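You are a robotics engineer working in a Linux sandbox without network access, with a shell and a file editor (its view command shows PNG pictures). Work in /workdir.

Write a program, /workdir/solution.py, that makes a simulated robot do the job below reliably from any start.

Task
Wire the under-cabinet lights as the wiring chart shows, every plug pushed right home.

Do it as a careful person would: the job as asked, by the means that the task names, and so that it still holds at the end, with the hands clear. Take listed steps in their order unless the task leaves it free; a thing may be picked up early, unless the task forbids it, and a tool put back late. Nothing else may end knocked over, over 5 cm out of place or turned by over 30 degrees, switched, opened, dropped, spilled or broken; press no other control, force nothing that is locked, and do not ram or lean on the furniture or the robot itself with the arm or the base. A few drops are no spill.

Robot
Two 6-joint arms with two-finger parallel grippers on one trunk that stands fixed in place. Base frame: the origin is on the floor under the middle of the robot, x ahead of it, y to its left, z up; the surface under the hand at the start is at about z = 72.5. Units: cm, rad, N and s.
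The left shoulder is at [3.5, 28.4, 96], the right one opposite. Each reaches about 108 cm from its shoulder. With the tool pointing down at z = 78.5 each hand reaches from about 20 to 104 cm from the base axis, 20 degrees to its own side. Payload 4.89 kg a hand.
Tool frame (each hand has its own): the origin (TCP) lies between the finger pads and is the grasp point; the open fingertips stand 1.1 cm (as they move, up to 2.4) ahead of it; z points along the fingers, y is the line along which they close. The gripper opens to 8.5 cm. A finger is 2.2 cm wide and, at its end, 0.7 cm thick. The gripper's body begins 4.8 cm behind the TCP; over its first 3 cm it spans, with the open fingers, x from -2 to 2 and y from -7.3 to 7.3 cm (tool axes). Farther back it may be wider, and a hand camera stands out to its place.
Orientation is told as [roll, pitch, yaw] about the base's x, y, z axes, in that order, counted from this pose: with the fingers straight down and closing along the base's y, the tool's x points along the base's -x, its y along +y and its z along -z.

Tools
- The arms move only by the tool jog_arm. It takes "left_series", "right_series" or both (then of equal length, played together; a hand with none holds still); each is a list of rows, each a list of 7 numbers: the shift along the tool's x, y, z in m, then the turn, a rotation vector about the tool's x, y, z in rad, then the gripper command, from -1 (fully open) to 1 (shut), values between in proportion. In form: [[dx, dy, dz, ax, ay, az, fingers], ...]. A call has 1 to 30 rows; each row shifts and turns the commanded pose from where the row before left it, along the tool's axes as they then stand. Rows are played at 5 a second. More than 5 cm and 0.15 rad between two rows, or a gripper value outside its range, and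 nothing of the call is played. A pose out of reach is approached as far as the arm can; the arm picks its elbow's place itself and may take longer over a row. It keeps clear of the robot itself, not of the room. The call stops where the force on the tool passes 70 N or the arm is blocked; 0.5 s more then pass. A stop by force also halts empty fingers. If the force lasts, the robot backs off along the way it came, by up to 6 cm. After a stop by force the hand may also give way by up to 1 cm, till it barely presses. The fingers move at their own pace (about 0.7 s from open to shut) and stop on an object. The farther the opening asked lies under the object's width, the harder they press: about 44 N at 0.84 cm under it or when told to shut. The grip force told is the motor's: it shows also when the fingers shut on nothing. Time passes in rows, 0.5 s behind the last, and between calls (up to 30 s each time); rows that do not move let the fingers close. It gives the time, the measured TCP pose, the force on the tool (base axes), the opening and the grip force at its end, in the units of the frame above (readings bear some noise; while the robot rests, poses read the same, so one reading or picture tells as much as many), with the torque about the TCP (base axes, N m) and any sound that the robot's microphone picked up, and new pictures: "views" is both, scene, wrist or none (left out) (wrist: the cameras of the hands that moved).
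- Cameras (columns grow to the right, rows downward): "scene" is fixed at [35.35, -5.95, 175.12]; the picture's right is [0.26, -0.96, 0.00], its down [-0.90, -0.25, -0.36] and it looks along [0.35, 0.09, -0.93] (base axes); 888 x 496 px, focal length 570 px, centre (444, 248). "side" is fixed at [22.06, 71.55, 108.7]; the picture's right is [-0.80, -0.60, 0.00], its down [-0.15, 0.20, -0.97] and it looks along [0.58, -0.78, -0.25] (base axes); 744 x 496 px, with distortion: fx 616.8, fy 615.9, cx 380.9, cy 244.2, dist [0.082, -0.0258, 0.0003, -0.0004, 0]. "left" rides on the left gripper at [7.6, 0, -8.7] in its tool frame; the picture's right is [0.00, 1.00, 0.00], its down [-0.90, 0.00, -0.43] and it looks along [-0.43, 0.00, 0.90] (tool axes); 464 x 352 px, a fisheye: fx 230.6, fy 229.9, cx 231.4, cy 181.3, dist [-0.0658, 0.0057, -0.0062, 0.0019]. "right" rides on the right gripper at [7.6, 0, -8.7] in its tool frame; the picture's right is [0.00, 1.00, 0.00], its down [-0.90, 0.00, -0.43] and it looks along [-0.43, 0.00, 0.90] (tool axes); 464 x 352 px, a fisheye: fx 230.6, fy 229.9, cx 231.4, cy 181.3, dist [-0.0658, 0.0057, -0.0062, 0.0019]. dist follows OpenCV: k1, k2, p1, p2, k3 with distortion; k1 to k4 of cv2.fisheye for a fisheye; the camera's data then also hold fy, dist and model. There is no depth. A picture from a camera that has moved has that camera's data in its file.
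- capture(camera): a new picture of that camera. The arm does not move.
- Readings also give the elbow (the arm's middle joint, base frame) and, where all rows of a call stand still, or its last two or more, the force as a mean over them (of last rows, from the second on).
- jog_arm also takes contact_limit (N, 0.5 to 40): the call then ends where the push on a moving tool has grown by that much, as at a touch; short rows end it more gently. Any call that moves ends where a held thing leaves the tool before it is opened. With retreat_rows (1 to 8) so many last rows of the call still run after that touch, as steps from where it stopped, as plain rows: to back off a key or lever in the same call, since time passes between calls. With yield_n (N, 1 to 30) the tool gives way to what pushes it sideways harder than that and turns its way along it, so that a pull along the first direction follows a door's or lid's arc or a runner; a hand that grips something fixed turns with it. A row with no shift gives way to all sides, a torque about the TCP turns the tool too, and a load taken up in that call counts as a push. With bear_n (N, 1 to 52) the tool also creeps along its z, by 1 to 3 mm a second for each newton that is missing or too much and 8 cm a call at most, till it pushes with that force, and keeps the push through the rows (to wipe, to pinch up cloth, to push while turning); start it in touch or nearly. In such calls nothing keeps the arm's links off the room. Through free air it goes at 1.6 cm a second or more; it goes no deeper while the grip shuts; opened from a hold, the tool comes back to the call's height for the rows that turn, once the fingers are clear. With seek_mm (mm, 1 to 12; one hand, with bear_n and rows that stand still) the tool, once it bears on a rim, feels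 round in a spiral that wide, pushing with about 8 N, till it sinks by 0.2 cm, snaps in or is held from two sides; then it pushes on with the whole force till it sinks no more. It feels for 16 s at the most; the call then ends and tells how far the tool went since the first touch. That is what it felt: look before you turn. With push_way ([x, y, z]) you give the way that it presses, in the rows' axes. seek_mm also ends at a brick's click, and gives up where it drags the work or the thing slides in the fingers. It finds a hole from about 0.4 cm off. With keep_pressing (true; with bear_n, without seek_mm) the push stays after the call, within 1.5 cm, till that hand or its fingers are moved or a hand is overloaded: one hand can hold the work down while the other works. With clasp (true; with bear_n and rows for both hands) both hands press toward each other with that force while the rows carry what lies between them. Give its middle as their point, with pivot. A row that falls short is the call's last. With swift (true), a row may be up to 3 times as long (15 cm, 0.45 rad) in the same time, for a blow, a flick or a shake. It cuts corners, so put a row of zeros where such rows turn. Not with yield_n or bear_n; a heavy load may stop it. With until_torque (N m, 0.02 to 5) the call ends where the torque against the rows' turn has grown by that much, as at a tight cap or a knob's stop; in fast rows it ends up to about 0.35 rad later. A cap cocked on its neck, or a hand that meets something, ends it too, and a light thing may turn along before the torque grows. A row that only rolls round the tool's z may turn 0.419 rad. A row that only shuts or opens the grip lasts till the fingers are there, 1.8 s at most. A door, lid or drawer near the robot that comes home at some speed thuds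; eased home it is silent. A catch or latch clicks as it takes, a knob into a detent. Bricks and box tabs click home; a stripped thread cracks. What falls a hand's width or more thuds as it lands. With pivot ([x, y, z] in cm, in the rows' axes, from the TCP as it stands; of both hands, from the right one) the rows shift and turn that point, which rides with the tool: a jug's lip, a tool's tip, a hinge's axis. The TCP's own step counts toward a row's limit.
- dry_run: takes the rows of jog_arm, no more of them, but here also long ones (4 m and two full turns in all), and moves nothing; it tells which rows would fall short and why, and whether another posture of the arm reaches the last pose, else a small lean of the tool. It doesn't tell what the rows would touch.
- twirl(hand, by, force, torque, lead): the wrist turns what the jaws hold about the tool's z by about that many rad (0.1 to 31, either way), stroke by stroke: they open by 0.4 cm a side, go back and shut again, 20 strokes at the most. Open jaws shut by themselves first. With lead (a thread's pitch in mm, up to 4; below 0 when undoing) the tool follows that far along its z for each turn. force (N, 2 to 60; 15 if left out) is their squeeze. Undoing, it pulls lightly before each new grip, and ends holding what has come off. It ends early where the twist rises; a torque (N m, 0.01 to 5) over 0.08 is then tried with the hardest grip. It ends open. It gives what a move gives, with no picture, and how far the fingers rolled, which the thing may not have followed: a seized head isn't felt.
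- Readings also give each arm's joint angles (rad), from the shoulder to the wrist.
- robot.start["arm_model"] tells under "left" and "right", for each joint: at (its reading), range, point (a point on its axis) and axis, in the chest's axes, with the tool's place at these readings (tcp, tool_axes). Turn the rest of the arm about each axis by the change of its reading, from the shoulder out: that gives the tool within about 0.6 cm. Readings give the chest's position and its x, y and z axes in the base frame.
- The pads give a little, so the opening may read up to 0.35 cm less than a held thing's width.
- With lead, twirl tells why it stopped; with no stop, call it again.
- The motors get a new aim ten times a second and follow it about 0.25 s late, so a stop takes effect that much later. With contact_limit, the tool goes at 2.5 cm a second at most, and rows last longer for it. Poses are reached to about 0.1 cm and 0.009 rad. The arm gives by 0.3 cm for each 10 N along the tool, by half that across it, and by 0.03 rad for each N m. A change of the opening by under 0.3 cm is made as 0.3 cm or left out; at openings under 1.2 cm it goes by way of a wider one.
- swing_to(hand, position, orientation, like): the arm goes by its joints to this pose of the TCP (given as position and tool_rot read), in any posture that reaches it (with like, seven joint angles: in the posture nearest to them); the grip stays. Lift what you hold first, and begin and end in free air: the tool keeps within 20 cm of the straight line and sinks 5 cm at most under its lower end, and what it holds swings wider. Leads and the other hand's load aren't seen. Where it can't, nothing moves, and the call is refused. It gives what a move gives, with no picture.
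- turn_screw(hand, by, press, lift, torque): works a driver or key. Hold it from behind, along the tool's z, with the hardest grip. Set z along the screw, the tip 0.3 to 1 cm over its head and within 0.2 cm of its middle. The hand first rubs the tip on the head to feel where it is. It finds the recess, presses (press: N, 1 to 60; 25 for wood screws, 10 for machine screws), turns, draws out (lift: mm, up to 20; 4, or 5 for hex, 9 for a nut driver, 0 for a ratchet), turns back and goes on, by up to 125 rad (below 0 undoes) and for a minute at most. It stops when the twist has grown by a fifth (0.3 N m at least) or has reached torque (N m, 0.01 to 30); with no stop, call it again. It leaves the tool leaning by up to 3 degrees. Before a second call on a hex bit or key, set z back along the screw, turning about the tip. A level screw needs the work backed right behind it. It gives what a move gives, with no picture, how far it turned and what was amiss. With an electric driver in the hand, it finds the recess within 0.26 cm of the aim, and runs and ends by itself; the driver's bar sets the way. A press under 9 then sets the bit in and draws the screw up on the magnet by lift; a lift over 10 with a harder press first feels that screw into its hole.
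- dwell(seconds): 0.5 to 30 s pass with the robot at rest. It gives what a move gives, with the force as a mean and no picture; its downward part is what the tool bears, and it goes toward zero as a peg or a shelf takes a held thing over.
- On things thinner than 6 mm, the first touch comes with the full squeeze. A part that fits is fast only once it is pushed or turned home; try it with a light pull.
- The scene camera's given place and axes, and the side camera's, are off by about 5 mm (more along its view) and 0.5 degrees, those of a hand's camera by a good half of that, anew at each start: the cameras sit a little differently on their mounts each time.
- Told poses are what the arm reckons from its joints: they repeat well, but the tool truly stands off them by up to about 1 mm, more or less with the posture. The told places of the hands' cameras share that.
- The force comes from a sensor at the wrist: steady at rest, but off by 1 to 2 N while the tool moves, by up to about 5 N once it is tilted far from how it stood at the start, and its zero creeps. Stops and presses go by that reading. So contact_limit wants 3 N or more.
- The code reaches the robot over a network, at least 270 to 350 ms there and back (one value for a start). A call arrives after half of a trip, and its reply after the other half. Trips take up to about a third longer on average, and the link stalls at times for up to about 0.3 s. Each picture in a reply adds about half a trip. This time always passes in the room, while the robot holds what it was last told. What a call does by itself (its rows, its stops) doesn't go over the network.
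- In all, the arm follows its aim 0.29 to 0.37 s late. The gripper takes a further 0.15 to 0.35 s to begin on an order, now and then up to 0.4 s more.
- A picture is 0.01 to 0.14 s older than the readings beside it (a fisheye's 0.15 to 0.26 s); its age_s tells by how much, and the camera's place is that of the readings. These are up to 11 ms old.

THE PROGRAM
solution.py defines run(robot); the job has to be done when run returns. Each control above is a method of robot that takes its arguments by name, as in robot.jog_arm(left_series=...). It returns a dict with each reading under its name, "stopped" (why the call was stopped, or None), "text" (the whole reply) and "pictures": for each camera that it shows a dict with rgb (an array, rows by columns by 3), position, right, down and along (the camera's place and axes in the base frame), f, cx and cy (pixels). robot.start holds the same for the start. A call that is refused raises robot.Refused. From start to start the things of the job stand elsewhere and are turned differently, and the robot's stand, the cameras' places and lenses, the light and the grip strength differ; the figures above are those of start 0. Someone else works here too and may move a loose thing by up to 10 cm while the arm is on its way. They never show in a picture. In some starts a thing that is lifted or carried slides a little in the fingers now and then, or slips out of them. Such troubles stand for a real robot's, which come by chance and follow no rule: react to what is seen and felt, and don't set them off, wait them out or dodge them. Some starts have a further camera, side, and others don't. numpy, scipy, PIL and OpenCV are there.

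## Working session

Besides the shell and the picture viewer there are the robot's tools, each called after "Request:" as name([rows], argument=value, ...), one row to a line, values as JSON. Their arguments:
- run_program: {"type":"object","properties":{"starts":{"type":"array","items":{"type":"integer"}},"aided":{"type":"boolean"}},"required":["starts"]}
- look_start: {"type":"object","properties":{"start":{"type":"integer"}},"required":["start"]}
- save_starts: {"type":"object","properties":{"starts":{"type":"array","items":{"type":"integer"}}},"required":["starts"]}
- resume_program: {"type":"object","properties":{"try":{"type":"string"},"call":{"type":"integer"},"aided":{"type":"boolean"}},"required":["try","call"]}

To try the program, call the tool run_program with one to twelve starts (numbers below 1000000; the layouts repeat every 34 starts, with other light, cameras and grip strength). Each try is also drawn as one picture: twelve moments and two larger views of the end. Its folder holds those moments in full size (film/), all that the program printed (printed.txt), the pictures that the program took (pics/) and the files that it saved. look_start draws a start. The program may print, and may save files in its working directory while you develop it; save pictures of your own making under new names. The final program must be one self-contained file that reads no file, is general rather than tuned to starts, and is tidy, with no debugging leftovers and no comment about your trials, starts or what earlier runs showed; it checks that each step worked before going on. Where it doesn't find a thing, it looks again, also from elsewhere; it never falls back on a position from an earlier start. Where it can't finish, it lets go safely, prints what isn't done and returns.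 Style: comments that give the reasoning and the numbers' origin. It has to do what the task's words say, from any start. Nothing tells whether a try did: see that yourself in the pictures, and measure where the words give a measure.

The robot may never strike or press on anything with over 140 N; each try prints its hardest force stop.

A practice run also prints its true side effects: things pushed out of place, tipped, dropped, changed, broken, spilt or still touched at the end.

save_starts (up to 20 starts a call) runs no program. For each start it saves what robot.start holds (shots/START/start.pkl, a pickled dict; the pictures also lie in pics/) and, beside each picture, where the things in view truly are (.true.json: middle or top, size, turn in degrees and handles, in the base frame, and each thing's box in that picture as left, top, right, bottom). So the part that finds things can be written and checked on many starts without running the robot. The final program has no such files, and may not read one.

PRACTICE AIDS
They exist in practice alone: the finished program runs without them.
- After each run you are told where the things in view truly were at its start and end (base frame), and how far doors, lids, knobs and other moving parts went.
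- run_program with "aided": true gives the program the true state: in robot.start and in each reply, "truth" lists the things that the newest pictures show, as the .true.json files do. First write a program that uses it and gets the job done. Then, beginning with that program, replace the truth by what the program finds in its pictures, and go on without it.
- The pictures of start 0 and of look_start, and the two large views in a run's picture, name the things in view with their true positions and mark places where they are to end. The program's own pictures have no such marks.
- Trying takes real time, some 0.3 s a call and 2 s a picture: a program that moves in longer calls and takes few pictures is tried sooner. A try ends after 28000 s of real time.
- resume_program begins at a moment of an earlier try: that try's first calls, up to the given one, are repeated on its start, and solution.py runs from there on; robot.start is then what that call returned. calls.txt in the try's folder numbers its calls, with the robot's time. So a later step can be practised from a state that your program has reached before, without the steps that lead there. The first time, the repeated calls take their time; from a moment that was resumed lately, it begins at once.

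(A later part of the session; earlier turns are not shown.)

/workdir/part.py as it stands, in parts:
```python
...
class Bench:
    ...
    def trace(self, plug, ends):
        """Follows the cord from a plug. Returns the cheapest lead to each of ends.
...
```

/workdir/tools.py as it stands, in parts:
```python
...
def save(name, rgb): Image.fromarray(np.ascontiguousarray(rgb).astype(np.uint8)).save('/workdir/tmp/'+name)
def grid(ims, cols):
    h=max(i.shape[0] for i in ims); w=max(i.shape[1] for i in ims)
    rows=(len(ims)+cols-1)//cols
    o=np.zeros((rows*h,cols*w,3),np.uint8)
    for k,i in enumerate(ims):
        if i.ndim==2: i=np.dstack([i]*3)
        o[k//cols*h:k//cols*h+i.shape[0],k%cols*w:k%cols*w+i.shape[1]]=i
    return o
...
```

```bash
cd /workdir; ls runs | tail -5; for s in 13 15 28; do echo == $s; grep -E "survey|SETBACK|STOP|HEARD|DRAW|press|feel|UNPLUG" runs/014_start$s/trace.txt | cut -c1-150 | awk '{print}' | grep -vE "margin (2[0-9]|3[0-9]|4[0-9])"; grep -E "MOVE" runs/014_start$s/trace.txt | cut -c1-140;  done; grep -hE "poke|push" runs/014_start*/trace.txt | cut -c1-140 | head -50
```

```text
012_start4
013_start4
014_start13
014_start15
014_start28
== 13
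  405 c189 survey 7 4 margin 5.5 b6[.77@1-0.2 .65@0-0.2] r7[.95@3-0.1 .96@2-0.1] w6[.95@4-0.0 .94@7-0.0] w5[.96 .95@5+0.0] w4[.96 .95]
  460 c213 survey 8 4 margin 9.4 b6[.75@1-0.2 .66@0-0.2] r8[.95@3-0.0 .95@2-0.1] w5[.92@7+0.0 .93@4-0.0] w4[.94@5-0.0 .94@8-0.1] w4[.95 .95]
  512 c236 survey 9 4 margin 8.9 b6[.79@1-0.1 .66@0-0.2] r7[.95@3-0.0 .96@2-0.1] w5[.94@7+0.0 .94@4+0.0] w4[.95@8-0.1 .96@5-0.0] w4[.91@9-0.1 .95]
  571 c260 survey 10 4 margin 14.8 b6[.77@1-0.2 .64@0-0.2] r8[.94@3-0.0 .96@2-0.1] w6[.95@4-0.0 .93@7+0.0] w4[.94@8+0.0 .95@5+0.0] w5[.95@6-0.0 .90@9+
   24 c22 MOVE red [80.9 16.4 73.1] -0.3 -> 3 left Grasp(entry=0, aside=0.0, exit=0, cost=(0.0)) cost 3.2
   76 c45 MOVE red [82.9 21.9 73. ] 0.41 -> 2 left Grasp(entry=0, aside=0.0, exit=0, cost=(0.0)) cost 1.1
  125 c68 MOVE black [78.6 34.7 72.9] 0.24 -> 1 left Grasp(entry=0, aside=0.0, exit=0, cost=(0.0)) cost 3.6
  182 c93 MOVE black [73.2 17.6 73.3] -2.15 -> 0 left Grasp(entry=-3, aside=0.0, exit=-3, cost=(2.4)) cost 4.3
  246 c119 MOVE white [83.8 -8.8 73.1] 0.17 -> 7 right Grasp(entry=0, aside=0.0, exit=0, cost=(0.0)) cost 5.7
  298 c143 MOVE white [79.6  0.9 73.2] 0.13 -> 4 left Grasp(entry=0, aside=0.0, exit=0, cost=(0.0)) cost 4.1
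  353 c167 MOVE white [77.1 -3.  73.2] 0.03 -> 5 left Grasp(entry=0, aside=0.0, exit=0, cost=(0.0)) cost 3.1
  405 c190 MOVE white [ 77.8 -13.3  73.3] -0.47 -> 8 right Grasp(entry=0, aside=0.0, exit=0, cost=(0.0)) cost 1.2
  460 c214 MOVE white [ 77.8 -28.5  73.4] 0.58 -> 9 right Grasp(entry=0, aside=0.0, exit=0, cost=(0.0)) cost 2.9
  512 c237 MOVE white [ 72.3 -20.1  73.3] 0.68 -> 6 right Grasp(entry=0, aside=0.0, exit=0, cost=(0.0)) cost 1.6
== 15
   72 c44 survey 1 4 margin 5.9 b6[.89 .91] r8[.94 .96] w5[.95 .93@7-0.1] w4[.96 .94] w5[.92 .95]
  371 c186 survey 7 4 margin 10.2 b6[.66@0+0.0 .83@1+0.2] r8[.91@3+0.0 .92@2+0.2] w5[.94@7+0.0 .91@4+0.1] w5[.91@9-0.1 .96] w5[.96 .94]
  534 c261 survey 10 4 margin 11.6 b6[.65@0+0.0 .78@1+0.2] r8[.92@2+0.2 .92@3-0.0] w5[.94@7-0.0 .92@4+0.1] w5[.95@5+0.1 .94@8+0.1] w4[.95@6+0.1 .94@9-
   23 c22 MOVE white [77.6 -4.5 73.5] 0.29 -> 7 right Grasp(entry=0, aside=0.0, exit=0, cost=(0.0)) cost 2.8
   72 c45 MOVE white [72.5  4.4 73.5] 0.38 -> 4 left Grasp(entry=0, aside=0.0, exit=0, cost=(0.0)) cost 1.1
  123 c68 MOVE red [78.6 24.1 73.3] -0.18 -> 2 left Grasp(entry=0, aside=0.0, exit=0, cost=(0.0)) cost 3.1
  172 c92 MOVE red [77.7 17.7 73.3] -0.1 -> 3 left Grasp(entry=0, aside=0.0, exit=0, cost=(0.0)) cost 1.2
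  223 c116 MOVE black [71.1 30.8 73.1] 0.42 -> 1 left Grasp(entry=0, aside=0.0, exit=0, cost=(0.0)) cost 3.2
  272 c139 MOVE black [69.4 37.  72.9] 1.13 -> 0 left Grasp(entry=0, aside=0.0, exit=0, cost=(0.0)) cost 1.4
  324 c163 MOVE white [ 78.2 -24.9  73.4] 0.56 -> 9 right Grasp(entry=0, aside=0.0, exit=0, cost=(0.0)) cost 5.7
  371 c187 MOVE white [ 72.7 -16.5  73.5] 0.55 -> 6 right Grasp(entry=0, aside=0.0, exit=0, cost=(0.0)) cost 4.6
  427 c212 MOVE white [ 75.4 -10.   73.4] 0.02 -> 8 right Grasp(entry=0, aside=0.0, exit=0, cost=(0.0)) cost 3.2
  476 c236 MOVE white [75.4  0.1 73.4] 0.16 -> 5 left Grasp(entry=-4, aside=0.0, exit=-5.0, cost=(2.7)) cost 4.0
== 28
  129 c68 survey 2 4 margin 11.7 b6[.91 .91] r10[.96 .95] w4[.95@9-0.0 .96@6+0.0] w5[.97 .96] w6[.96 .92]
  179 c91 survey 3 4 margin 13.8 b5[.90 .92] r9[.96 .95] w4[.93@9+0.0 .95@6+0.1] w7[.96@5+0.0 .90] w5[.97 .97]
  235 c116 survey 4 4 margin 9.8 b5[.92 .93] r9[.95 .95] w5[.93@5+0.1 .96@8+0.0] w4[.93@9+0.1 .95@6+0.0] w4[.97 .97]
  290 c140 survey 5 4 margin 8.7 b4[.79@1-0.1 .90] r10[.96 .95] w5[.95@5+0.0 .94@8-0.0] w4[.96@6+0.0 .94@9-0.1] w5[.97 .96]
  345 c164 survey 6 4 margin 11.1 b6[.68@0-0.2 .80@1-0.1] r10[.95 .95] w4[.94@8-0.1 .95@5+0.0] w4[.96@6+0.0 .94@9-0.0] w5[.97 .97]
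  403 c189 survey 7 4 margin 10.2 b6[.64@0-0.1 .81@1-0.0] r10[.90 .87] w5[.96@8-0.1 .95@5+0.0] w5[.94@6+0.1 .93@9-0.1] w3[.97 .95@7+0.0]
  458 c214 survey 8 4 margin 11.7 b6[.79@1-0.1 .70@0-0.2] r10[.94 .96] w5[.95@7-0.0 .95@4+0.0] w5[.96@8-0.0 .95@5+0.0] w5[.95@6+0.0 .95@9-0.1]
  513 c238 survey 9 4 margin 8.8 b7[.63@0-0.2 .79@1-0.1] r7[.96 .94@2+0.1] w5[.92@4-0.0 .94@7+0.0] w5[.94@5+0.1 .95@8-0.1] w4[.95@6-0.0 .93@9-0.0]
  570 c263 survey 10 4 margin 10.2 b6[.68@0-0.1 .84@1+0.0] r7[.95@3+0.2 .95@2+0.1] w5[.95@7-0.0 .94@4-0.1] w5[.95@5+0.0 .95@8-0.1] w4[.94@6+0.0 .93@9-
   24 c22 MOVE white [ 78.8 -21.4  73.5] 0.29 -> 9 right Grasp(entry=0, aside=0.0, exit=0, cost=(0.0)) cost 2.7
   73 c45 MOVE white [ 75.9 -11.8  73.4] 0.3 -> 6 left Grasp(entry=0, aside=0.0, exit=0, cost=(0.0)) cost 1.2
  129 c69 MOVE white [72.9  6.3 73.4] 0.36 -> 5 left Grasp(entry=0, aside=0.0, exit=0, cost=(0.0)) cost 3.1
  179 c92 MOVE white [76.9 -3.1 73.4] 0.09 -> 8 right Grasp(entry=0, aside=0.0, exit=0, cost=(0.0)) cost 1.4
  235 c117 MOVE black [65.8 30.1 73.1] 0.45 -> 1 left Grasp(entry=0, aside=0.0, exit=0, cost=(0.0)) cost 3.4
  290 c141 MOVE black [64.1 36.5 73.1] 1.56 -> 0 left Grasp(entry=0, aside=0.0, exit=0, cost=(0.0)) cost 1.4
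  345 c165 MOVE white [72.4 12.4 73.4] -0.39 -> 7 right Grasp(entry=0, aside=0.0, exit=0, cost=(0.0)) cost 3.6
  403 c190 MOVE white [75.9 21.1 73.3] 0.62 -> 4 left Grasp(entry=0, aside=0.0, exit=0, cost=(0.0)) cost 1.0
  458 c215 MOVE red [68.6 13.5 73.3] -0.41 -> 2 left Grasp(entry=0, aside=0.35, exit=0, cost=(0.6612680159875924)) cost 4.5
  513 c239 MOVE red [66.8 10.  73.4] -1.35 -> 3 left Grasp(entry=0, aside=0.0, exit=0, cost=(0.0)) cost 1.5
   64 c35 poke (0.0, 0.0) short 0.00 off [-0.15  0.01 -0.    0.   -0.  ] [-1.7 -2.8 -0.1] True True err(-0.07 0.16 0.06 a0 tilt 90)
  113 c58 poke (0.0, 0.0) short -0.12 off [-0.17  0.01 -0.    0.   -0.  ] [-1.2 -2.6 -0.2] True True err(-0.07 0.16 0.06 a0 tilt 90)
  168 c82 poke (0.0, 0.0) short 0.09 off [-0.14  0.02 -0.    0.   -0.01] [ 5.7 -2.6 -1.6] True False err(0.03 0.16 0.06 a1 tilt 90)
  170 c83 push short -0.19 [-25.1  -1.4   5.9] True err(-0.07 0.16 0.06 a0 tilt 90)
  231 c108 poke (0.0, 0.0) short 0.32 off [-0.14  0.07 -0.    0.   -0.  ] [-1.  -3.3  0. ] True False err(0.33 0.16 -0.04 a1 tilt 87)
  234 c109 push short -0.25 [-24.6  -2.5   4. ] True err(-0.07 0.16 -0.04 a1 tilt 88)
  283 c132 poke (0.0, 0.0) short 0.04 off [-0.03  0.02  0.    0.    0.  ] [ 5.3  0.5 -0.9] True False err(0.23 0.01 0.17 a0 tilt 90)
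  285 c133 push short -0.14 [-20.   -3.1   3.8] True err(0.03 0.01 0.17 a0 tilt 89)
  337 c156 poke (0.0, 0.0) short 0.33 off [-0.16  0.03  0.    0.   -0.01] [-1.6 -3.1  0.9] True False err(0.33 0.16 0.06 a0 tilt 89)
  340 c157 push short -0.25 [-26.1   0.4   4.9] True err(-0.07 0.16 0.06 a0 tilt 90)
  392 c180 poke (0.0, 0.0) short -0.10 off [-0.17  0.02  0.    0.01 -0.  ] [-2.2 -3.2 -0.1] True True err(-0.06 0.16 -0.04 a0 tilt 88)
  447 c204 poke (0.0, 0.0) short -0.17 off [-0.02  0.   -0.    0.   -0.  ] [-1.4  0.1 -0.3] True True err(0.03 0.01 0.17 a0 tilt 90)
  500 c227 poke (0.0, 0.0) short -0.12 off [-0.03  0.    0.    0.   -0.  ] [-0.3  0.4 -0.8] True True err(0.04 0.01 0.17 a0 tilt 90)
  560 c251 poke (0.0, 0.0) short -0.16 off [-0.   -0.03  0.    0.   -0.  ] [-0.5 -0.2 -0.3] True True err(0.02 0.01 0.17 a0 tilt 90)
   61 c35 poke (0.0, 0.0) short -0.08 off [-0.   -0.01 -0.    0.   -0.  ] [ 0.1  0.2 -0.7] True True err(-0.12 -0.05 0.11 a-0 tilt 90)
  112 c58 poke (0.0, 0.0) short -0.04 off [0.07 0.02 0.   0.   0.  ] [-0.9  0.5 -1. ] True True err(0.08 -0.18 0.17 a-0 tilt 90)
  157 c81 poke (0.0, 0.0) short 0.27 off [ 0.08 -0.01  0.    0.    0.  ] [-1.4  0.1 -0.1] True False err(0.50 -0.18 0.17 a-0 tilt 90)
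  159 c82 push short -0.24 [-25.    6.1   7.5] True err(0.10 -0.08 0.17 a-0 tilt 89)
  208 c105 poke (0.0, 0.0) short -0.03 off [0.06 0.01 0.   0.   0.01] [ 0.9  2.3 -0.7] True False err(0.29 -0.18 0.17 a-0 tilt 90)
  210 c106 push short -0.30 [-20.1   5.3   4.8] True err(0.09 -0.18 0.17 a-0 tilt 89)
  261 c129 poke (0.0, 0.0) short -0.02 off [ 0.06  0.02 -0.    0.    0.01] [-1.1  3.1  1.1] True True err(0.11 -0.08 0.17 a-0 tilt 89)
  312 c153 poke (0.0, 0.0) short 0.04 off [0.09 0.03 0.   0.01 0.  ] [-0.9 -0.2 -1.3] True True err(0.12 -0.18 0.17 a-0 tilt 90)
  358 c176 poke (0.0, 0.0) short 0.45 off [-0.01 -0.03  0.    0.   -0.  ] [ 0.4 -0.4 -0.7] True False err(0.37 -0.05 0.11 a-0 tilt 90)
  360 c177 push short -0.07 [-25.4  -1.4   4.2] True err(-0.13 -0.05 0.11 a-0 tilt 90)
  414 c201 poke (0.0, 0.0) short 0.38 off [ 0.02 -0.04 -0.    0.   -0.  ] [ 1.8  0.7 -0.7] True False err(0.29 -0.05 0.11 a-0 tilt 90)
  417 c202 push short -0.03 [-26.9  -5.1   5.4] True err(-0.11 -0.05 0.11 a-0 tilt 90)
  463 c225 poke (0.0, 0.0) short 0.38 off [-0.01 -0.02  0.   -0.   -0.  ] [ 0.  -0.2 -0.5] True False err(0.37 -0.05 0.11 a-0 tilt 90)
  466 c226 push short -0.15 [-27.3  -4.9   4.6] True err(-0.13 -0.05 0.11 a-0 tilt 89)
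  520 c251 poke (0.0, 0.0) short 0.41 off [0.06 0.03 0.   0.01 0.01] [-0.3  0.1 -0.2] True False err(0.48 -0.08 0.17 a-0 tilt 89)
  523 c252 push short -0.06 [-27.7   4.9   5.8] True err(0.08 -0.18 0.17 a-0 tilt 90)
   62 c35 poke (0.0, 0.0) short -0.14 off [-0.04 -0.01 -0.    0.01  0.  ] [-2.1 -1.1 -0.3] True True err(-0.01 0.00 0.16 a-0 tilt 90)
  117 c59 poke (0.0, 0.0) short -0.07 off [ 0.05  0.    0.01  0.01 -0.  ] [-1.9 -0.5 -0.5] True True err(-0.05 -0.08 0.12 a-0 tilt 90)
  167 c82 poke (0.0, 0.0) short -0.04 off [ 0.01 -0.01  0.    0.    0.  ] [-2.2  0.9 -1.3] True True err(-0.05 -0.08 0.12 a-0 tilt 90)
  222 c106 poke (0.0, 0.0) short 0.02 off [-0.04  0.01 -0.01  0.   -0.  ] [ 2.9 -0.5 -0.5] True False err(0.29 0.00 0.16 a-0 tilt 90)
  224 c107 push short -0.29 [-22.5  -3.8   3.4] True err(-0.01 0.00 0.16 a-0 tilt 89)
  278 c131 poke (0.0, 0.0) short -0.15 off [ 0.03 -0.04  0.    0.   -0.  ] [-1.6  0.7  0.2] True True err(-0.01 -0.08 0.12 a-0 tilt 89)
  333 c155 poke (0.0, 0.0) short -0.21 off [0.03 0.01 0.   0.   0.  ] [-2.2 -0.1 -0.3] True True err(0.00 -0.08 0.12 a-0 tilt 90)
  389 c179 poke (0.0, 0.0) short 0.44 off [-0.02  0.   -0.01  0.    0.  ] [-1.6 -1.5 -0.4] True False err(0.39 0.00 0.16 a-0 tilt 89)
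  392 c180 push short -0.22 [-26.1  -4.    3.6] True err(-0.01 0.00 0.16 a-0 tilt 90)
  443 c204 poke (0.0, 0.0) short 0.15 off [-0.   -0.02  0.   -0.    0.  ] [ 2.5  0.7 -0.6] True False err(0.16 -0.08 0.12 a-0 tilt 90)
  446 c205 push short -0.20 [-24.    5.1   4.2] True err(-0.04 -0.08 0.12 a-0 tilt 90)
  501 c229 poke (0.0, 0.0) short -0.28 off [ 0.04  0.01  0.    0.   -0.  ] [-0.7  1.3  0. ] True True err(-0.02 -0.08 0.12 a-0 tilt 90)
  556 c253 poke (0.0, 0.0) short 0.12 off [-0.    0.01  0.    0.01  0.  ] [0.  0.6 0.6] True False err(0.37 -0.08 0.12 a-0 tilt 90)
  558 c254 push short -0.30 [-23.5   4.1   4. ] True err(-0.03 -0.08 0.12 a-0 tilt 90)
```

View /workdir/runs/014_start13/film.png

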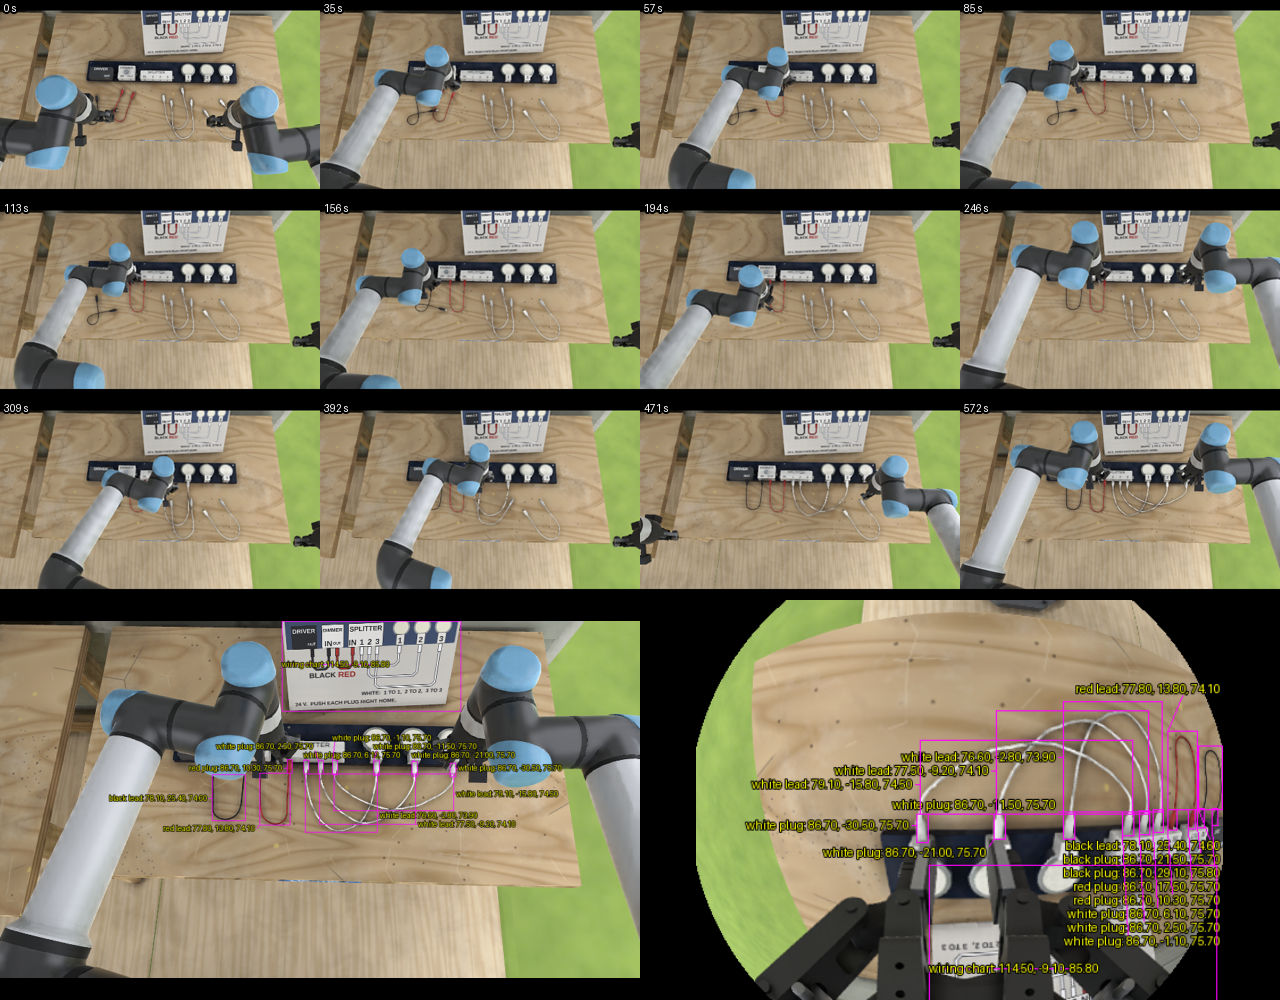

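Request:
run_program(starts=[44,63,37,67,59,68], aided=true)

```text
start 44: the program ran to its end; ended at 571 s after 254 calls; force stops 0; side effects: none; picture: runs/015_start44/film.png
truly, at the start (base frame, cm): black lead middle [62.9, 41.6, 72.8]; black plug middle [72.2, 40.6, 73.1], turned -115.0 degrees; black plug middle [69.7, 35.2, 73.1], turned -115.0 degrees; red lead middle [57.4, 15.4, 72.7]; red plug middle [67.0, 16.3, 73.1], turned -103.0 degrees; red plug middle [65.6, 10.5, 73.1], turned -103.0 degrees; white lead middle [65.6, -3.7, 72.8]; white plug middle [74.8, 3.8, 73.1], turned -75.0 degrees; white plug middle [77.3, -5.9, 73.1], turned -76.0 degrees; white lead middle [65.2, 3.2, 72.7]; white plug middle [74.9, 9.9, 73.1], turned -80.0 degrees; white plug middle [76.6, 0.1, 73.1], turned -80.0 degrees; white lead middle [53.0, -19.1, 72.3]; white plug middle [62.6, -12.2, 73.1], turned -79.0 degrees; white plug middle [64.5, -21.8, 73.1], turned -79.0 degrees
truly, at the end (base frame, cm): black lead middle [73.1, 30.2, 74.2]; black plug middle [81.7, 34.1, 75.7], turned -90.0 degrees; black plug middle [81.7, 26.5, 75.7], turned -90.0 degrees; red lead middle [72.8, 18.9, 74.2]; red plug middle [81.7, 22.5, 75.7], turned -90.0 degrees; red plug middle [81.7, 15.3, 75.7], turned -90.0 degrees; white lead middle [72.5, -4.3, 74.0]; white plug middle [81.7, 7.5, 75.7], turned -90.0 degrees; white plug middle [81.7, -16.0, 75.7], turned -90.0 degrees; white lead middle [71.6, 2.5, 73.9]; white plug middle [81.7, 11.1, 75.7], turned -90.0 degrees; white plug middle [81.7, -6.5, 75.7], turned -90.0 degrees; white lead middle [74.1, -10.9, 74.5]; white plug middle [81.7, 3.8, 75.7], turned -89.0 degrees; white plug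 middle [81.7, -25.5, 75.7], turned -90.0 degrees; wiring chart middle [112.8, 7.2, 85.8], turned -89.0 degrees
All five leads are plugged in as the chart shows.
real 630 s, cpu 72 s, surveys 11

start 63: the program ran to its end; ended at 549 s after 252 calls; force stops 0; side effects: none; picture: runs/015_start63/film.png
truly, at the start (base frame, cm): black lead middle [62.5, 22.9, 72.7]; black plug middle [71.2, 26.3, 73.1], turned -88.0 degrees; black plug middle [71.5, 20.3, 73.1], turned -88.0 degrees; red lead middle [73.3, 10.7, 72.7]; red plug middle [82.1, 14.7, 73.1], turned -83.0 degrees; red plug middle [82.8, 8.8, 73.1], turned -83.0 degrees; white lead middle [69.6, -13.8, 72.7]; white plug middle [77.7, -5.1, 73.1], turned -72.0 degrees; white plug middle [81.5, -14.4, 73.1], turned -68.0 degrees; white lead middle [64.4, -5.5, 72.8]; white plug middle [76.4, -0.2, 73.1], turned -89.0 degrees; white plug middle [73.7, -12.1, 73.1], turned -94.0 degrees; white lead middle [71.1, -25.9, 72.7]; white plug middle [82.4, -22.3, 73.1], turned -97.0 degrees; white plug middle [81.1, -32.2, 73.1], turned -97.0 degrees
truly, at the end (base frame, cm): black lead middle [78.1, 20.3, 74.2]; black plug middle [86.7, 24.1, 75.7], turned -90.0 degrees; black plug middle [86.7, 16.5, 75.7], turned -90.0 degrees; red lead middle [77.8, 8.8, 74.2]; red plug middle [86.7, 12.5, 75.7], turned -90.0 degrees; red plug middle [86.7, 5.3, 75.7], turned -90.0 degrees; white lead middle [77.5, -14.0, 73.9]; white plug middle [86.7, -2.5, 75.7], turned -90.0 degrees; white plug middle [86.7, -26.0, 75.7], turned -91.0 degrees; white lead middle [76.6, -7.6, 74.1]; white plug middle [86.7, 1.1, 75.7], turned -90.0 degrees; white plug middle [86.7, -16.5, 75.7],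 turned -90.0 degrees; white lead middle [79.1, -20.9, 74.3]; white plug middle [86.7, -6.2, 75.7], turned -89.0 degrees; white plug middle [86.7, -35.5, 75.7], turned -91.0 degrees; wiring chart middle [118.1, 3.4, 85.8], turned -89.0 degrees
All five leads are plugged in as the chart shows.
real 605 s, cpu 70 s, surveys 11

start 37: the program ran to its end; ended at 715 s after 320 calls; force stops 0; side effects: none; picture: runs/015_start37/film.png
truly, at the start (base frame, cm): black lead middle [59.1, 7.4, 72.9]; black plug middle [67.8, 11.0, 73.1], turned -86.0 degrees; black plug middle [68.2, 5.0, 73.1], turned -88.0 degrees; red lead middle [66.6, 5.3, 72.7]; red plug middle [75.8, 7.8, 73.1], turned -93.0 degrees; red plug middle [75.5, 1.8, 73.1], turned -93.0 degrees; white lead middle [66.3, -9.6, 72.7]; white plug middle [77.8, -6.6, 73.1], turned -100.0 degrees; white plug middle [76.0, -16.4, 73.1], turned -100.0 degrees; white lead middle [60.3, -15.0, 72.8]; white plug middle [71.8, -12.1, 73.1], turned -100.0 degrees; white plug middle [70.0, -21.8, 73.1], turned -100.0 degrees; white lead middle [64.2, -33.3, 72.7]; white plug middle [74.0, -26.6, 73.1], turned -80.0 degrees; white plug middle [75.7, -36.4, 73.1], turned -80.0 degrees
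truly, at the end (base frame, cm): black lead middle [73.1, 10.8, 74.2]; black plug middle [81.7, 14.1, 75.7], turned -90.0 degrees; black plug middle [81.7, 6.5, 75.7], turned -90.0 degrees; red lead middle [72.8, -1.1, 74.1]; red plug middle [81.7, 2.5, 75.7], turned -90.0 degrees; red plug middle [81.7, -4.7, 75.7], turned -90.0 degrees; white lead middle [71.6, -17.7, 74.0]; white plug middle [81.7, -8.9, 75.7], turned -90.0 degrees; white plug middle [81.7, -26.5, 75.7], turned -90.0 degrees; white lead middle [72.5, -24.2, 74.0]; white plug middle [81.7, -12.5, 75.7], turned -90.0 degrees; white plug middle [81.7, -36.0, 75.7], turned -91.0 degrees; white lead middle [74.3, -30.8, 74.0]; white plug middle [81.7, -16.1, 75.7], turned -90.0 degrees; white plug middle [81.7, -45.5, 75.7], turned -90.0 degrees; wiring chart middle [110.9, -12.2, 85.8], turned -81.0 degrees
All five leads are plugged in as the chart shows.
real 779 s, cpu 106 s, surveys 17

start 67: the program ran to its end; ended at 591 s after 258 calls; force stops 0; side effects: none; picture: runs/015_start67/film.png
truly, at the start (base frame, cm): black lead middle [65.2, 5.6, 72.9]; black plug middle [73.9, 9.1, 73.1], turned -87.0 degrees; black plug middle [74.2, 3.1, 73.2], turned -87.0 degrees; red lead middle [73.3, 2.5, 72.7]; red plug middle [82.5, 5.2, 73.1], turned -92.0 degrees; red plug middle [82.3, -0.8, 73.1], turned -92.0 degrees; white lead middle [68.1, -8.4, 72.8]; white plug middle [80.1, -5.9, 73.1], turned -97.0 degrees; white plug middle [77.0, -15.6, 73.1], turned -102.0 degrees; white lead middle [67.8, -19.1, 72.7]; white plug middle [79.6, -20.9, 73.1], turned -119.0 degrees; white plug middle [74.1, -29.2, 73.1], turned -123.0 degrees; white lead middle [65.3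, -40.0, 72.7]; white plug middle [76.0, -34.8, 73.1], turned -89.0 degrees; white plug middle [76.2, -44.8, 73.1], turned -89.0 degrees
truly, at the end (base frame, cm): black lead middle [78.0, 10.3, 74.2]; black plug middle [86.7, 14.1, 75.7], turned -90.0 degrees; black plug middle [86.7, 6.5, 75.8], turned -91.0 degrees; red lead middle [77.8, -1.0, 74.2]; red plug middle [86.7, 2.5, 75.7], turned -90.0 degrees; red plug middle [86.7, -4.7, 75.7], turned -90.0 degrees; white lead middle [76.6, -17.8, 74.0]; white plug middle [86.7, -8.9, 75.7], turned -90.0 degrees; white plug middle [86.7, -26.5, 75.7], turned -90.0 degrees; white lead middle [77.5, -24.2, 74.0]; white plug middle [86.7, -12.5, 75.7], turned -90.0 degrees; white plug middle [86.7, -36.0, 75.7], turned -90.0 degrees; white lead middle [79.1, -30.8, 74.6]; white plug middle [86.7, -16.1, 75.7], turned -90.0 degrees; white plug middle [86.7, -45.5, 75.7], turned -90.0 degrees; wiring chart middle [114.8, -7.1, 85.8], turned -97.0 degrees
All five leads are plugged in as the chart shows.
real 618 s, cpu 75 s, surveys 12

start 59: the program ran to its end; ended at 607 s after 270 calls; force stops 0; side effects: none; picture: runs/015_start59/film.png
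truly, at the start (base frame, cm): black lead middle [71.5, 20.0, 72.8]; black plug middle [79.4, 25.0, 73.1], turned -77.0 degrees; black plug middle [80.8, 19.1, 73.1], turned -77.0 degrees; red lead middle [61.8, 0.4, 72.8]; red plug middle [71.4, 1.3, 73.2], turned -104.0 degrees; red plug middle [70.0, -4.6, 73.2], turned -102.0 degrees; white lead middle [71.2, -1.3, 72.7]; white plug middle [81.2, 5.1, 73.1], turned -82.0 degrees; white plug middle [82.5, -4.8, 73.1], turned -82.0 degrees; white lead middle [66.5, -26.1, 72.8]; white plug middle [73.5, -16.5, 73.1], turned -59.0 degrees; white plug middle [78.4, -25.3, 73.1], turned -64.0 degrees; white lead middle [58.4, -30.9, 72.4]; white plug middle [69.6, -27.4, 73.1], turned -97.0 degrees; white plug middle [68.4, -37.1, 73.1], turned -97.0 degrees
truly, at the end (base frame, cm): black lead middle [78.1, 15.2, 74.1]; black plug middle [86.7, 19.1, 75.7], turned -90.0 degrees; black plug middle [86.7, 11.5, 75.7], turned -90.0 degrees; red lead middle [84.1, 7.8, 74.3]; red plug middle [86.7, 7.5, 75.8], turned -90.0 degrees; red plug middle [86.7, 0.3, 75.7], turned -91.0 degrees; white lead middle [76.6, -12.6, 74.0]; white plug middle [86.7, -3.9, 75.7], turned -90.0 degrees; white plug middle [86.7, -21.5, 75.7], turned -90.0 degrees; white lead middle [77.5, -19.3, 74.0]; white plug middle [86.7, -7.5, 75.7], turned -90.0 degrees; white plug middle [86.7, -31.0, 75.7], turned -90.0 degrees; white lead middle [79.3, -25.9, 74.0]; white plug middle [86.7, -11.1, 75.7], turned -90.0 degrees; white plug middle [86.7, -40.5, 75.7], turned -90.0 degrees; wiring chart middle [114.0, -9.0, 85.8], turned -84.0 degrees
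All five leads are plugged in as the chart shows.
real 674 s, cpu 76 s, surveys 12

start 68: the program ran to its end; ended at 584 s after 268 calls; force stops 0; side effects: none; picture: runs/015_start68/film.png
truly, at the start (base frame, cm): black lead middle [68.1, 26.7, 72.8]; black plug middle [77.4, 26.0, 73.1], turned -113.0 degrees; black plug middle [75.1, 20.5, 73.1], turned -113.0 degrees; red lead middle [64.9, 14.3, 72.7]; red plug middle [74.6, 14.6, 73.1], turned -106.0 degrees; red plug middle [72.9, 8.9, 73.1], turned -106.0 degrees; white lead middle [66.5, -10.9, 72.7]; white plug middle [76.9, -5.2, 73.1], turned -86.0 degrees; white plug middle [77.6, -15.2, 73.1], turned -86.0 degrees; white lead middle [56.8, -7.0, 72.7]; white plug middle [65.6, 0.3, 73.1], turned -75.0 degrees; white plug middle [68.8, -9.0, 73.1], turned -79.0 degrees; white lead middle [54.4, -18.1, 72.6]; white plug middle [66.0, -15.1, 73.2], turned -99.0 degrees; white plug middle [64.0, -25.0, 73.1], turned -101.0 degrees
truly, at the end (base frame, cm): black lead middle [73.0, 20.4, 74.2]; black plug middle [81.7, 24.1, 75.7], turned -90.0 degrees; black plug middle [81.7, 16.5, 75.7], turned -90.0 degrees; red lead middle [72.8, 9.0, 74.2]; red plug middle [81.7, 12.5, 75.7], turned -90.0 degrees; red plug middle [81.7, 5.3, 75.7], turned -90.0 degrees; white lead middle [72.5, -14.3, 73.9]; white plug middle [81.7, -2.5, 75.7], turned -90.0 degrees; white plug middle [81.7, -26.0, 75.7], turned -90.0 degrees; white lead middle [71.5, -7.8, 73.9]; white plug middle [81.7, 1.1, 75.7], turned -90.0 degrees; white plug middle [81.6, -16.5, 75.7], turned -91.0 degrees; white lead middle [74.2, -20.8, 74.6]; white plug middle [81.7, -6.1, 75.7], turned -90.0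 degrees; white plug middle [81.7, -35.5, 75.7], turned -90.0 degrees; wiring chart middle [112.2, -12.5, 85.8], turned -94.0 degrees
All five leads are plugged in as the chart shows.
real 674 s, cpu 75 s, surveys 12
```

```bash
cd /workdir; cat > odd.sh <<'E'
#!/bin/bash
# prints only the unusual lines of traces
for r in "$@"; do echo "== $r"; python - "$r" <<'P'
import sys,re
for l in open(f'runs/{sys.argv[1]}/trace.txt'):
    l=l.rstrip()
    if re.search('SETBACK|STOP|HEARD|DRAW| press|feel|UNPLUG',l): print(l[:170])
    elif 'survey' in l:
        m=re.search(r'survey \d+ (\d+) margin ([\d.]+)',l)
        if int(m[1])>4 or float(m[2])<5 or len(re.findall(r'\[',l))<5: print(l[:190])
    elif 'poke' in l and ('(0.0, 0.0)' not in l or float(re.search(r'short (\S+)',l)[1])>0.55): print(l[:170])
    elif 'push' in l and 'False' in l: print(l[:170])
    elif 'MOVE' in l and ('entry=0' not in l or float(l.split()[-1])>8): print(l[:170])
    elif ' grip ' in l and not re.search(r'grip 1\.2[2-6]',l): print(l[:170])
    elif 'close' in l and float(re.search(r'match (\S+)',l)[1])<0.8: print(l[:170])
P
done
E
chmod +x odd.sh; ./odd.sh 015_start44 015_start63 015_start37 015_start67 015_start59 015_start68; for r in runs/01[145]_*; do echo $r $(grep -m1 " grip " $r/trace.txt | sed 's/.*\] \([0-9.]*\) err.*/\1/'); done
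```

```text
== 015_start44
   47 c30 grip 1.20 [74.39  3.43 74.95 -0.    0.    0.25] [-0.3 -0.1  0.1] 39.6 err(-0.15 -0.13 0.05 a-0 tilt 90)
  164 c82 poke (0.0, 0.0) short 0.58 off [ 0.08  0.    0.    0.01 -0.  ] [0.7 0.1 0.3] True False err(0.50 -0.24 -0.06 a-0 tilt 90)
  362 c173 grip 1.20 [ 64.11 -21.94  74.86  -0.     0.     0.2 ] [ 0.3 -0.3  0.3] 39.5 err(-0.15 -0.04 0.05 a1 tilt 90)
== 015_start63
  307 c150 grip 1.20 [74.22 16.88 74.97  0.    0.01 -1.12] [ 0.6  1.4 -0.1] 40.7 err(0.07 -0.06 0.05 a0 tilt 90)
  495 c239 MOVE white [ 74.5 -12.5  73.5] -0.16 -> 7 right Grasp(entry=1, aside=0.0, exit=1, cost=(2.3)) cost 3.4
  518 c247 grip 1.20 [ 74.3  -12.47  74.97   0.    -0.    -0.17] [ 0.2 -0.1 -0.2] 40.8 err(-0.38 0.11 0.05 a0 tilt 90)
== 015_start37
  133 c69 survey 2 4 margin 3.3 b5[.90 .88] r11[.96 .95] w3[.90@9-0.1 .94] w4[.94@5-0.1 .95] w6[.95 .96]
  145 c76 survey 3 8 margin 3.6 b5[.91 .88] r12[.96 .94] w4[.91@9-0.1 .95] w4[.93@5-0.1 .94] w5[.95 .96]
  465 c220 survey 9 4 margin 3.9 b5[.88 .67@0-0.2] r11[.94@2+0.2 .92@3-0.0] w15[.93@4-0.0 .67] w4[.96@8+0.0 .94@5-0.0] w5[.93@6-0.1 .92@9-0.1]
  477 c227 survey 10 8 margin 21.9 b5[.87 .70@0-0.0] r12[.91@3+0.1 .95@2+0.2] w13[.70 .93@4-0.0] w5[.93@8+0.0 .94@5-0.0] w5[.94@6-0.0 .91@9-0.0]
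  477 c228 MOVE black [70.4  0.9 73.1] -0.02 -> 1 left Grasp(entry=-5, aside=0.0, exit=-6.5, cost=(11.0)) cost 12.2
  477 c228 DRAW [66.4  1.5 73.2] -0.69 Grasp(entry=0, aside=0.0, exit=-2.0, cost=(0.0)) by 4.8
  501 c235 grip 0.29 [66.18  1.69 74.91 -0.   -0.   -0.7 ] [ 0.  -0.4 -0.6] 28.1 err(-4.04 -0.08 0.00 a-4 tilt 89)
  540 c254 grip 1.19 [64.04  3.6  74.96  0.01  0.   -1.26] [ 0.3 -0.4 -0.1] 27.6 err(-0.10 0.02 0.05 a0 tilt 90)
  571 c270 MOVE white [ 76.  -16.5  73.3] -0.15 -> 7 right Grasp(entry=0, aside=0.0, exit=-7.0, cost=(11.5)) cost 13.5
  571 c270 DRAW [ 69.1 -15.5  73.1] -0.13 Grasp(entry=0, aside=0.0, exit=-1.0, cost=(0.0)) by 7.8
  594 c277 grip 0.29 [ 68.75 -15.47  74.93  -0.     0.    -0.13] [-0.4  0.7 -0.5] 27.6 err(-7.00 0.09 -0.05 a0 tilt 90)
  622 c294 survey 14 8 margin 7.6 b7[.79@1+0.0 .72@0-0.0] r10[.95@2+0.2 .91@3+0.0] w39[.92@4-0.1 .79] w4[.92@8-0.0 .96@5-0.1] w5[.92@6-0.1 .91@9-0.0]
  622 c295 MOVE white [ 67.6 -16.1  73.4] 2.85 -> 7 None Grasp(entry=0, aside=0.0, exit=0, cost=(0.0)) cost 16.9
  622 c295 DRAW [ 63.9 -14.9  73. ] -0.41 Grasp(entry=0, aside=0.0, exit=0, cost=(0.0)) by 1.3
  645 c302 grip 0.32 [ 63.55 -14.85  74.99  -0.    -0.01  -0.4 ] [-0.4  0.9 -0.2] 28.0 err(-4.48 -0.20 -0.07 a-6 tilt 90)
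== 015_start67
  317 c147 survey 6 8 margin 45.6 b5[.93 .92] r9[.96 .95] w4[.95@7+0.0 .95@4+0.0] w5[.94@8+0.0 .96@5+0.1] w7[.78 .95@9-0.0]
  506 c230 grip 1.19 [74.64  1.93 74.96 -0.01 -0.   -1.  ] [ 0.3 -0.2  1.6] 29.1 err(0.02 0.01 -0.05 a0 tilt 87)
== 015_start59
  395 c188 MOVE red [70.1 -4.5 73. ] -0.22 -> 3 left Grasp(entry=1, aside=0.35, exit=1, cost=(1.624023698262322)) cost 8.5
  454 c214 MOVE red [72.4 -2.2 73.2] -2.52 -> 2 left Grasp(entry=1, aside=0.35, exit=1, cost=(1.9031951533239493)) cost 4.0
  479 c222 grip 1.21 [72.52 -1.99 74.86  0.    0.   -2.53] [ 0.3 -0.4  0.1] 31.0 err(-0.04 0.07 -0.05 a0 tilt 87)
  514 c240 MOVE white [82.7 -5.  73.1] 0.31 -> 7 right Grasp(entry=0, aside=0.0, exit=0, cost=(20.90536948262963)) cost 22.7
  514 c240 DRAW [78.8 -6.2 73.1] 0.28 Grasp(entry=0, aside=0.0, exit=0, cost=(0.0)) by 4.1
  536 c247 grip 0.29 [78.62 -6.27 74.98 -0.   -0.    0.28] [ 0.1 -0.9 -0.5] 30.7 err(-3.91 -0.01 0.01 a-3 tilt 90)
== 015_start68
   95 c54 grip 1.19 [74.37  6.71 74.91  0.    0.   -0.5 ] [-0.2  0.4 -0.1] 32.8 err(-0.05 0.14 0.05 a0 tilt 90)
  189 c100 grip 1.19 [76.31 19.05 74.89 -0.    0.   -0.24] [0.1 0.1 0.5] 33.5 err(-0.01 -0.02 0.05 a-0 tilt 90)
  239 c123 grip 1.19 [68.72 -8.93 74.99  0.    0.    0.19] [ 0.1 -0.2  0.1] 33.0 err(0.14 -0.01 0.05 a0 tilt 90)
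  292 c147 grip 1.19 [65.49  0.35 74.94  0.    0.    0.91] [-0.1 -0.1  0.2] 32.5 err(-0.02 -0.02 0.05 a0 tilt 90)
  429 c211 MOVE white [ 65.9 -14.8  73.4] -0.12 -> 6 right Grasp(entry=-5, aside=0.0, exit=-6.0, cost=(11.0)) cost 12.5
  429 c211 DRAW [ 62.  -14.9  73.2] 0.65 Grasp(entry=0, aside=0.0, exit=-1.5, cost=(0.0)) by 4.1
  451 c218 grip 0.29 [ 61.68 -15.13  74.99  -0.     0.01   0.65] [ 0.3 -0.6  0.7] 32.9 err(-4.25 0.23 -0.01 a5 tilt 89)
  466 c229 MOVE white [ 74.7 -16.8  73.1] 0.24 -> 8 right Grasp(entry=-3, aside=0.0, exit=-3, cost=(2.4)) cost 3.7
  479 c232 close [ 74.57 -16.89  73.15] 0.25 moved [-0.11 -0.05  0.02] match 0.71 err(0.07 -0.01 0.05 a-3 tilt 90)
  511 c244 poke (0.0, 0.0) short 0.56 off [-0.07 -0.01 -0.    0.   -0.  ] [-1.  -1.   0.7] True False err(0.44 0.07 0.21 a0 tilt 90)
runs/011_start4 34.3
runs/014_start13 29.4
runs/014_start15 31.7
runs/014_start28 31.7
runs/015_start37 27.5
runs/015_start44 39.6
runs/015_start59 30.7
runs/015_start63 40.4
runs/015_start67 29.4
runs/015_start68 32.5
```

```bash
cd /workdir; python - <<'E'
from tools import *
fs=[f'runs/015_start59/plan{i:02d}.png' for i in (7,8,9,11)]+[f'runs/015_start37/plan{i:02d}.png' for i in (8,10,12,14)]
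save('a.png',grid([np.array(Image.open(f))[:300] for f in fs],2))
E
grep -E "MOVE|DRAW" runs/015_start37/trace.txt | cut -c1-150
```

```text
   25 c22 MOVE white [ 75.8 -36.4  73.4] 0.17 -> 9 right Grasp(entry=0, aside=0.0, exit=0, cost=(0.0)) cost 6.0
   79 c46 MOVE white [ 71.7 -12.1  73.4] -0.19 -> 5 right Grasp(entry=0, aside=0.0, exit=0, cost=(0.0)) cost 3.1
  145 c77 MOVE white [ 70.1 -22.1  73.4] -0.35 -> 8 right Grasp(entry=0, aside=0.0, exit=0, cost=(0.0)) cost 5.6
  202 c101 MOVE white [ 74.  -26.6  73.3] 0.57 -> 6 right Grasp(entry=0, aside=0.0, exit=0, cost=(0.0)) cost 4.1
  259 c126 MOVE white [77.7 -6.6 73.5] -0.18 -> 4 right Grasp(entry=0, aside=0.0, exit=0, cost=(0.0)) cost 3.4
  310 c150 MOVE red [75.3  1.8 73.4] -0.06 -> 3 right Grasp(entry=0, aside=0.0, exit=0, cost=(0.0)) cost 3.6
  362 c173 MOVE red [76.   8.  73.4] 0.22 -> 2 left Grasp(entry=0, aside=0.0, exit=0, cost=(0.0)) cost 1.4
  413 c197 MOVE black [68.  10.9 72.9] 0.29 -> 0 left Grasp(entry=0, aside=0.0, exit=0, cost=(0.0)) cost 3.2
  477 c228 MOVE black [70.4  0.9 73.1] -0.02 -> 1 left Grasp(entry=-5, aside=0.0, exit=-6.5, cost=(11.0)) cost 12.2
  477 c228 DRAW [66.4  1.5 73.2] -0.69 Grasp(entry=0, aside=0.0, exit=-2.0, cost=(0.0)) by 4.8
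  517 c246 MOVE black [64.3  3.1 73. ] -1.27 -> 1 left Grasp(entry=0, aside=0.0, exit=0, cost=(0.0)) cost 1.5
  571 c270 MOVE white [ 76.  -16.5  73.3] -0.15 -> 7 right Grasp(entry=0, aside=0.0, exit=-7.0, cost=(11.5)) cost 13.5
  571 c270 DRAW [ 69.1 -15.5  73.1] -0.13 Grasp(entry=0, aside=0.0, exit=-1.0, cost=(0.0)) by 7.8
  622 c295 MOVE white [ 67.6 -16.1  73.4] 2.85 -> 7 None Grasp(entry=0, aside=0.0, exit=0, cost=(0.0)) cost 16.9
  622 c295 DRAW [ 63.9 -14.9  73. ] -0.41 Grasp(entry=0, aside=0.0, exit=0, cost=(0.0)) by 1.3
  659 c313 MOVE white [ 66.7 -16.3  73.3] -0.43 -> 7 right Grasp(entry=0, aside=0.0, exit=0, cost=(0.0)) cost 1.5
```

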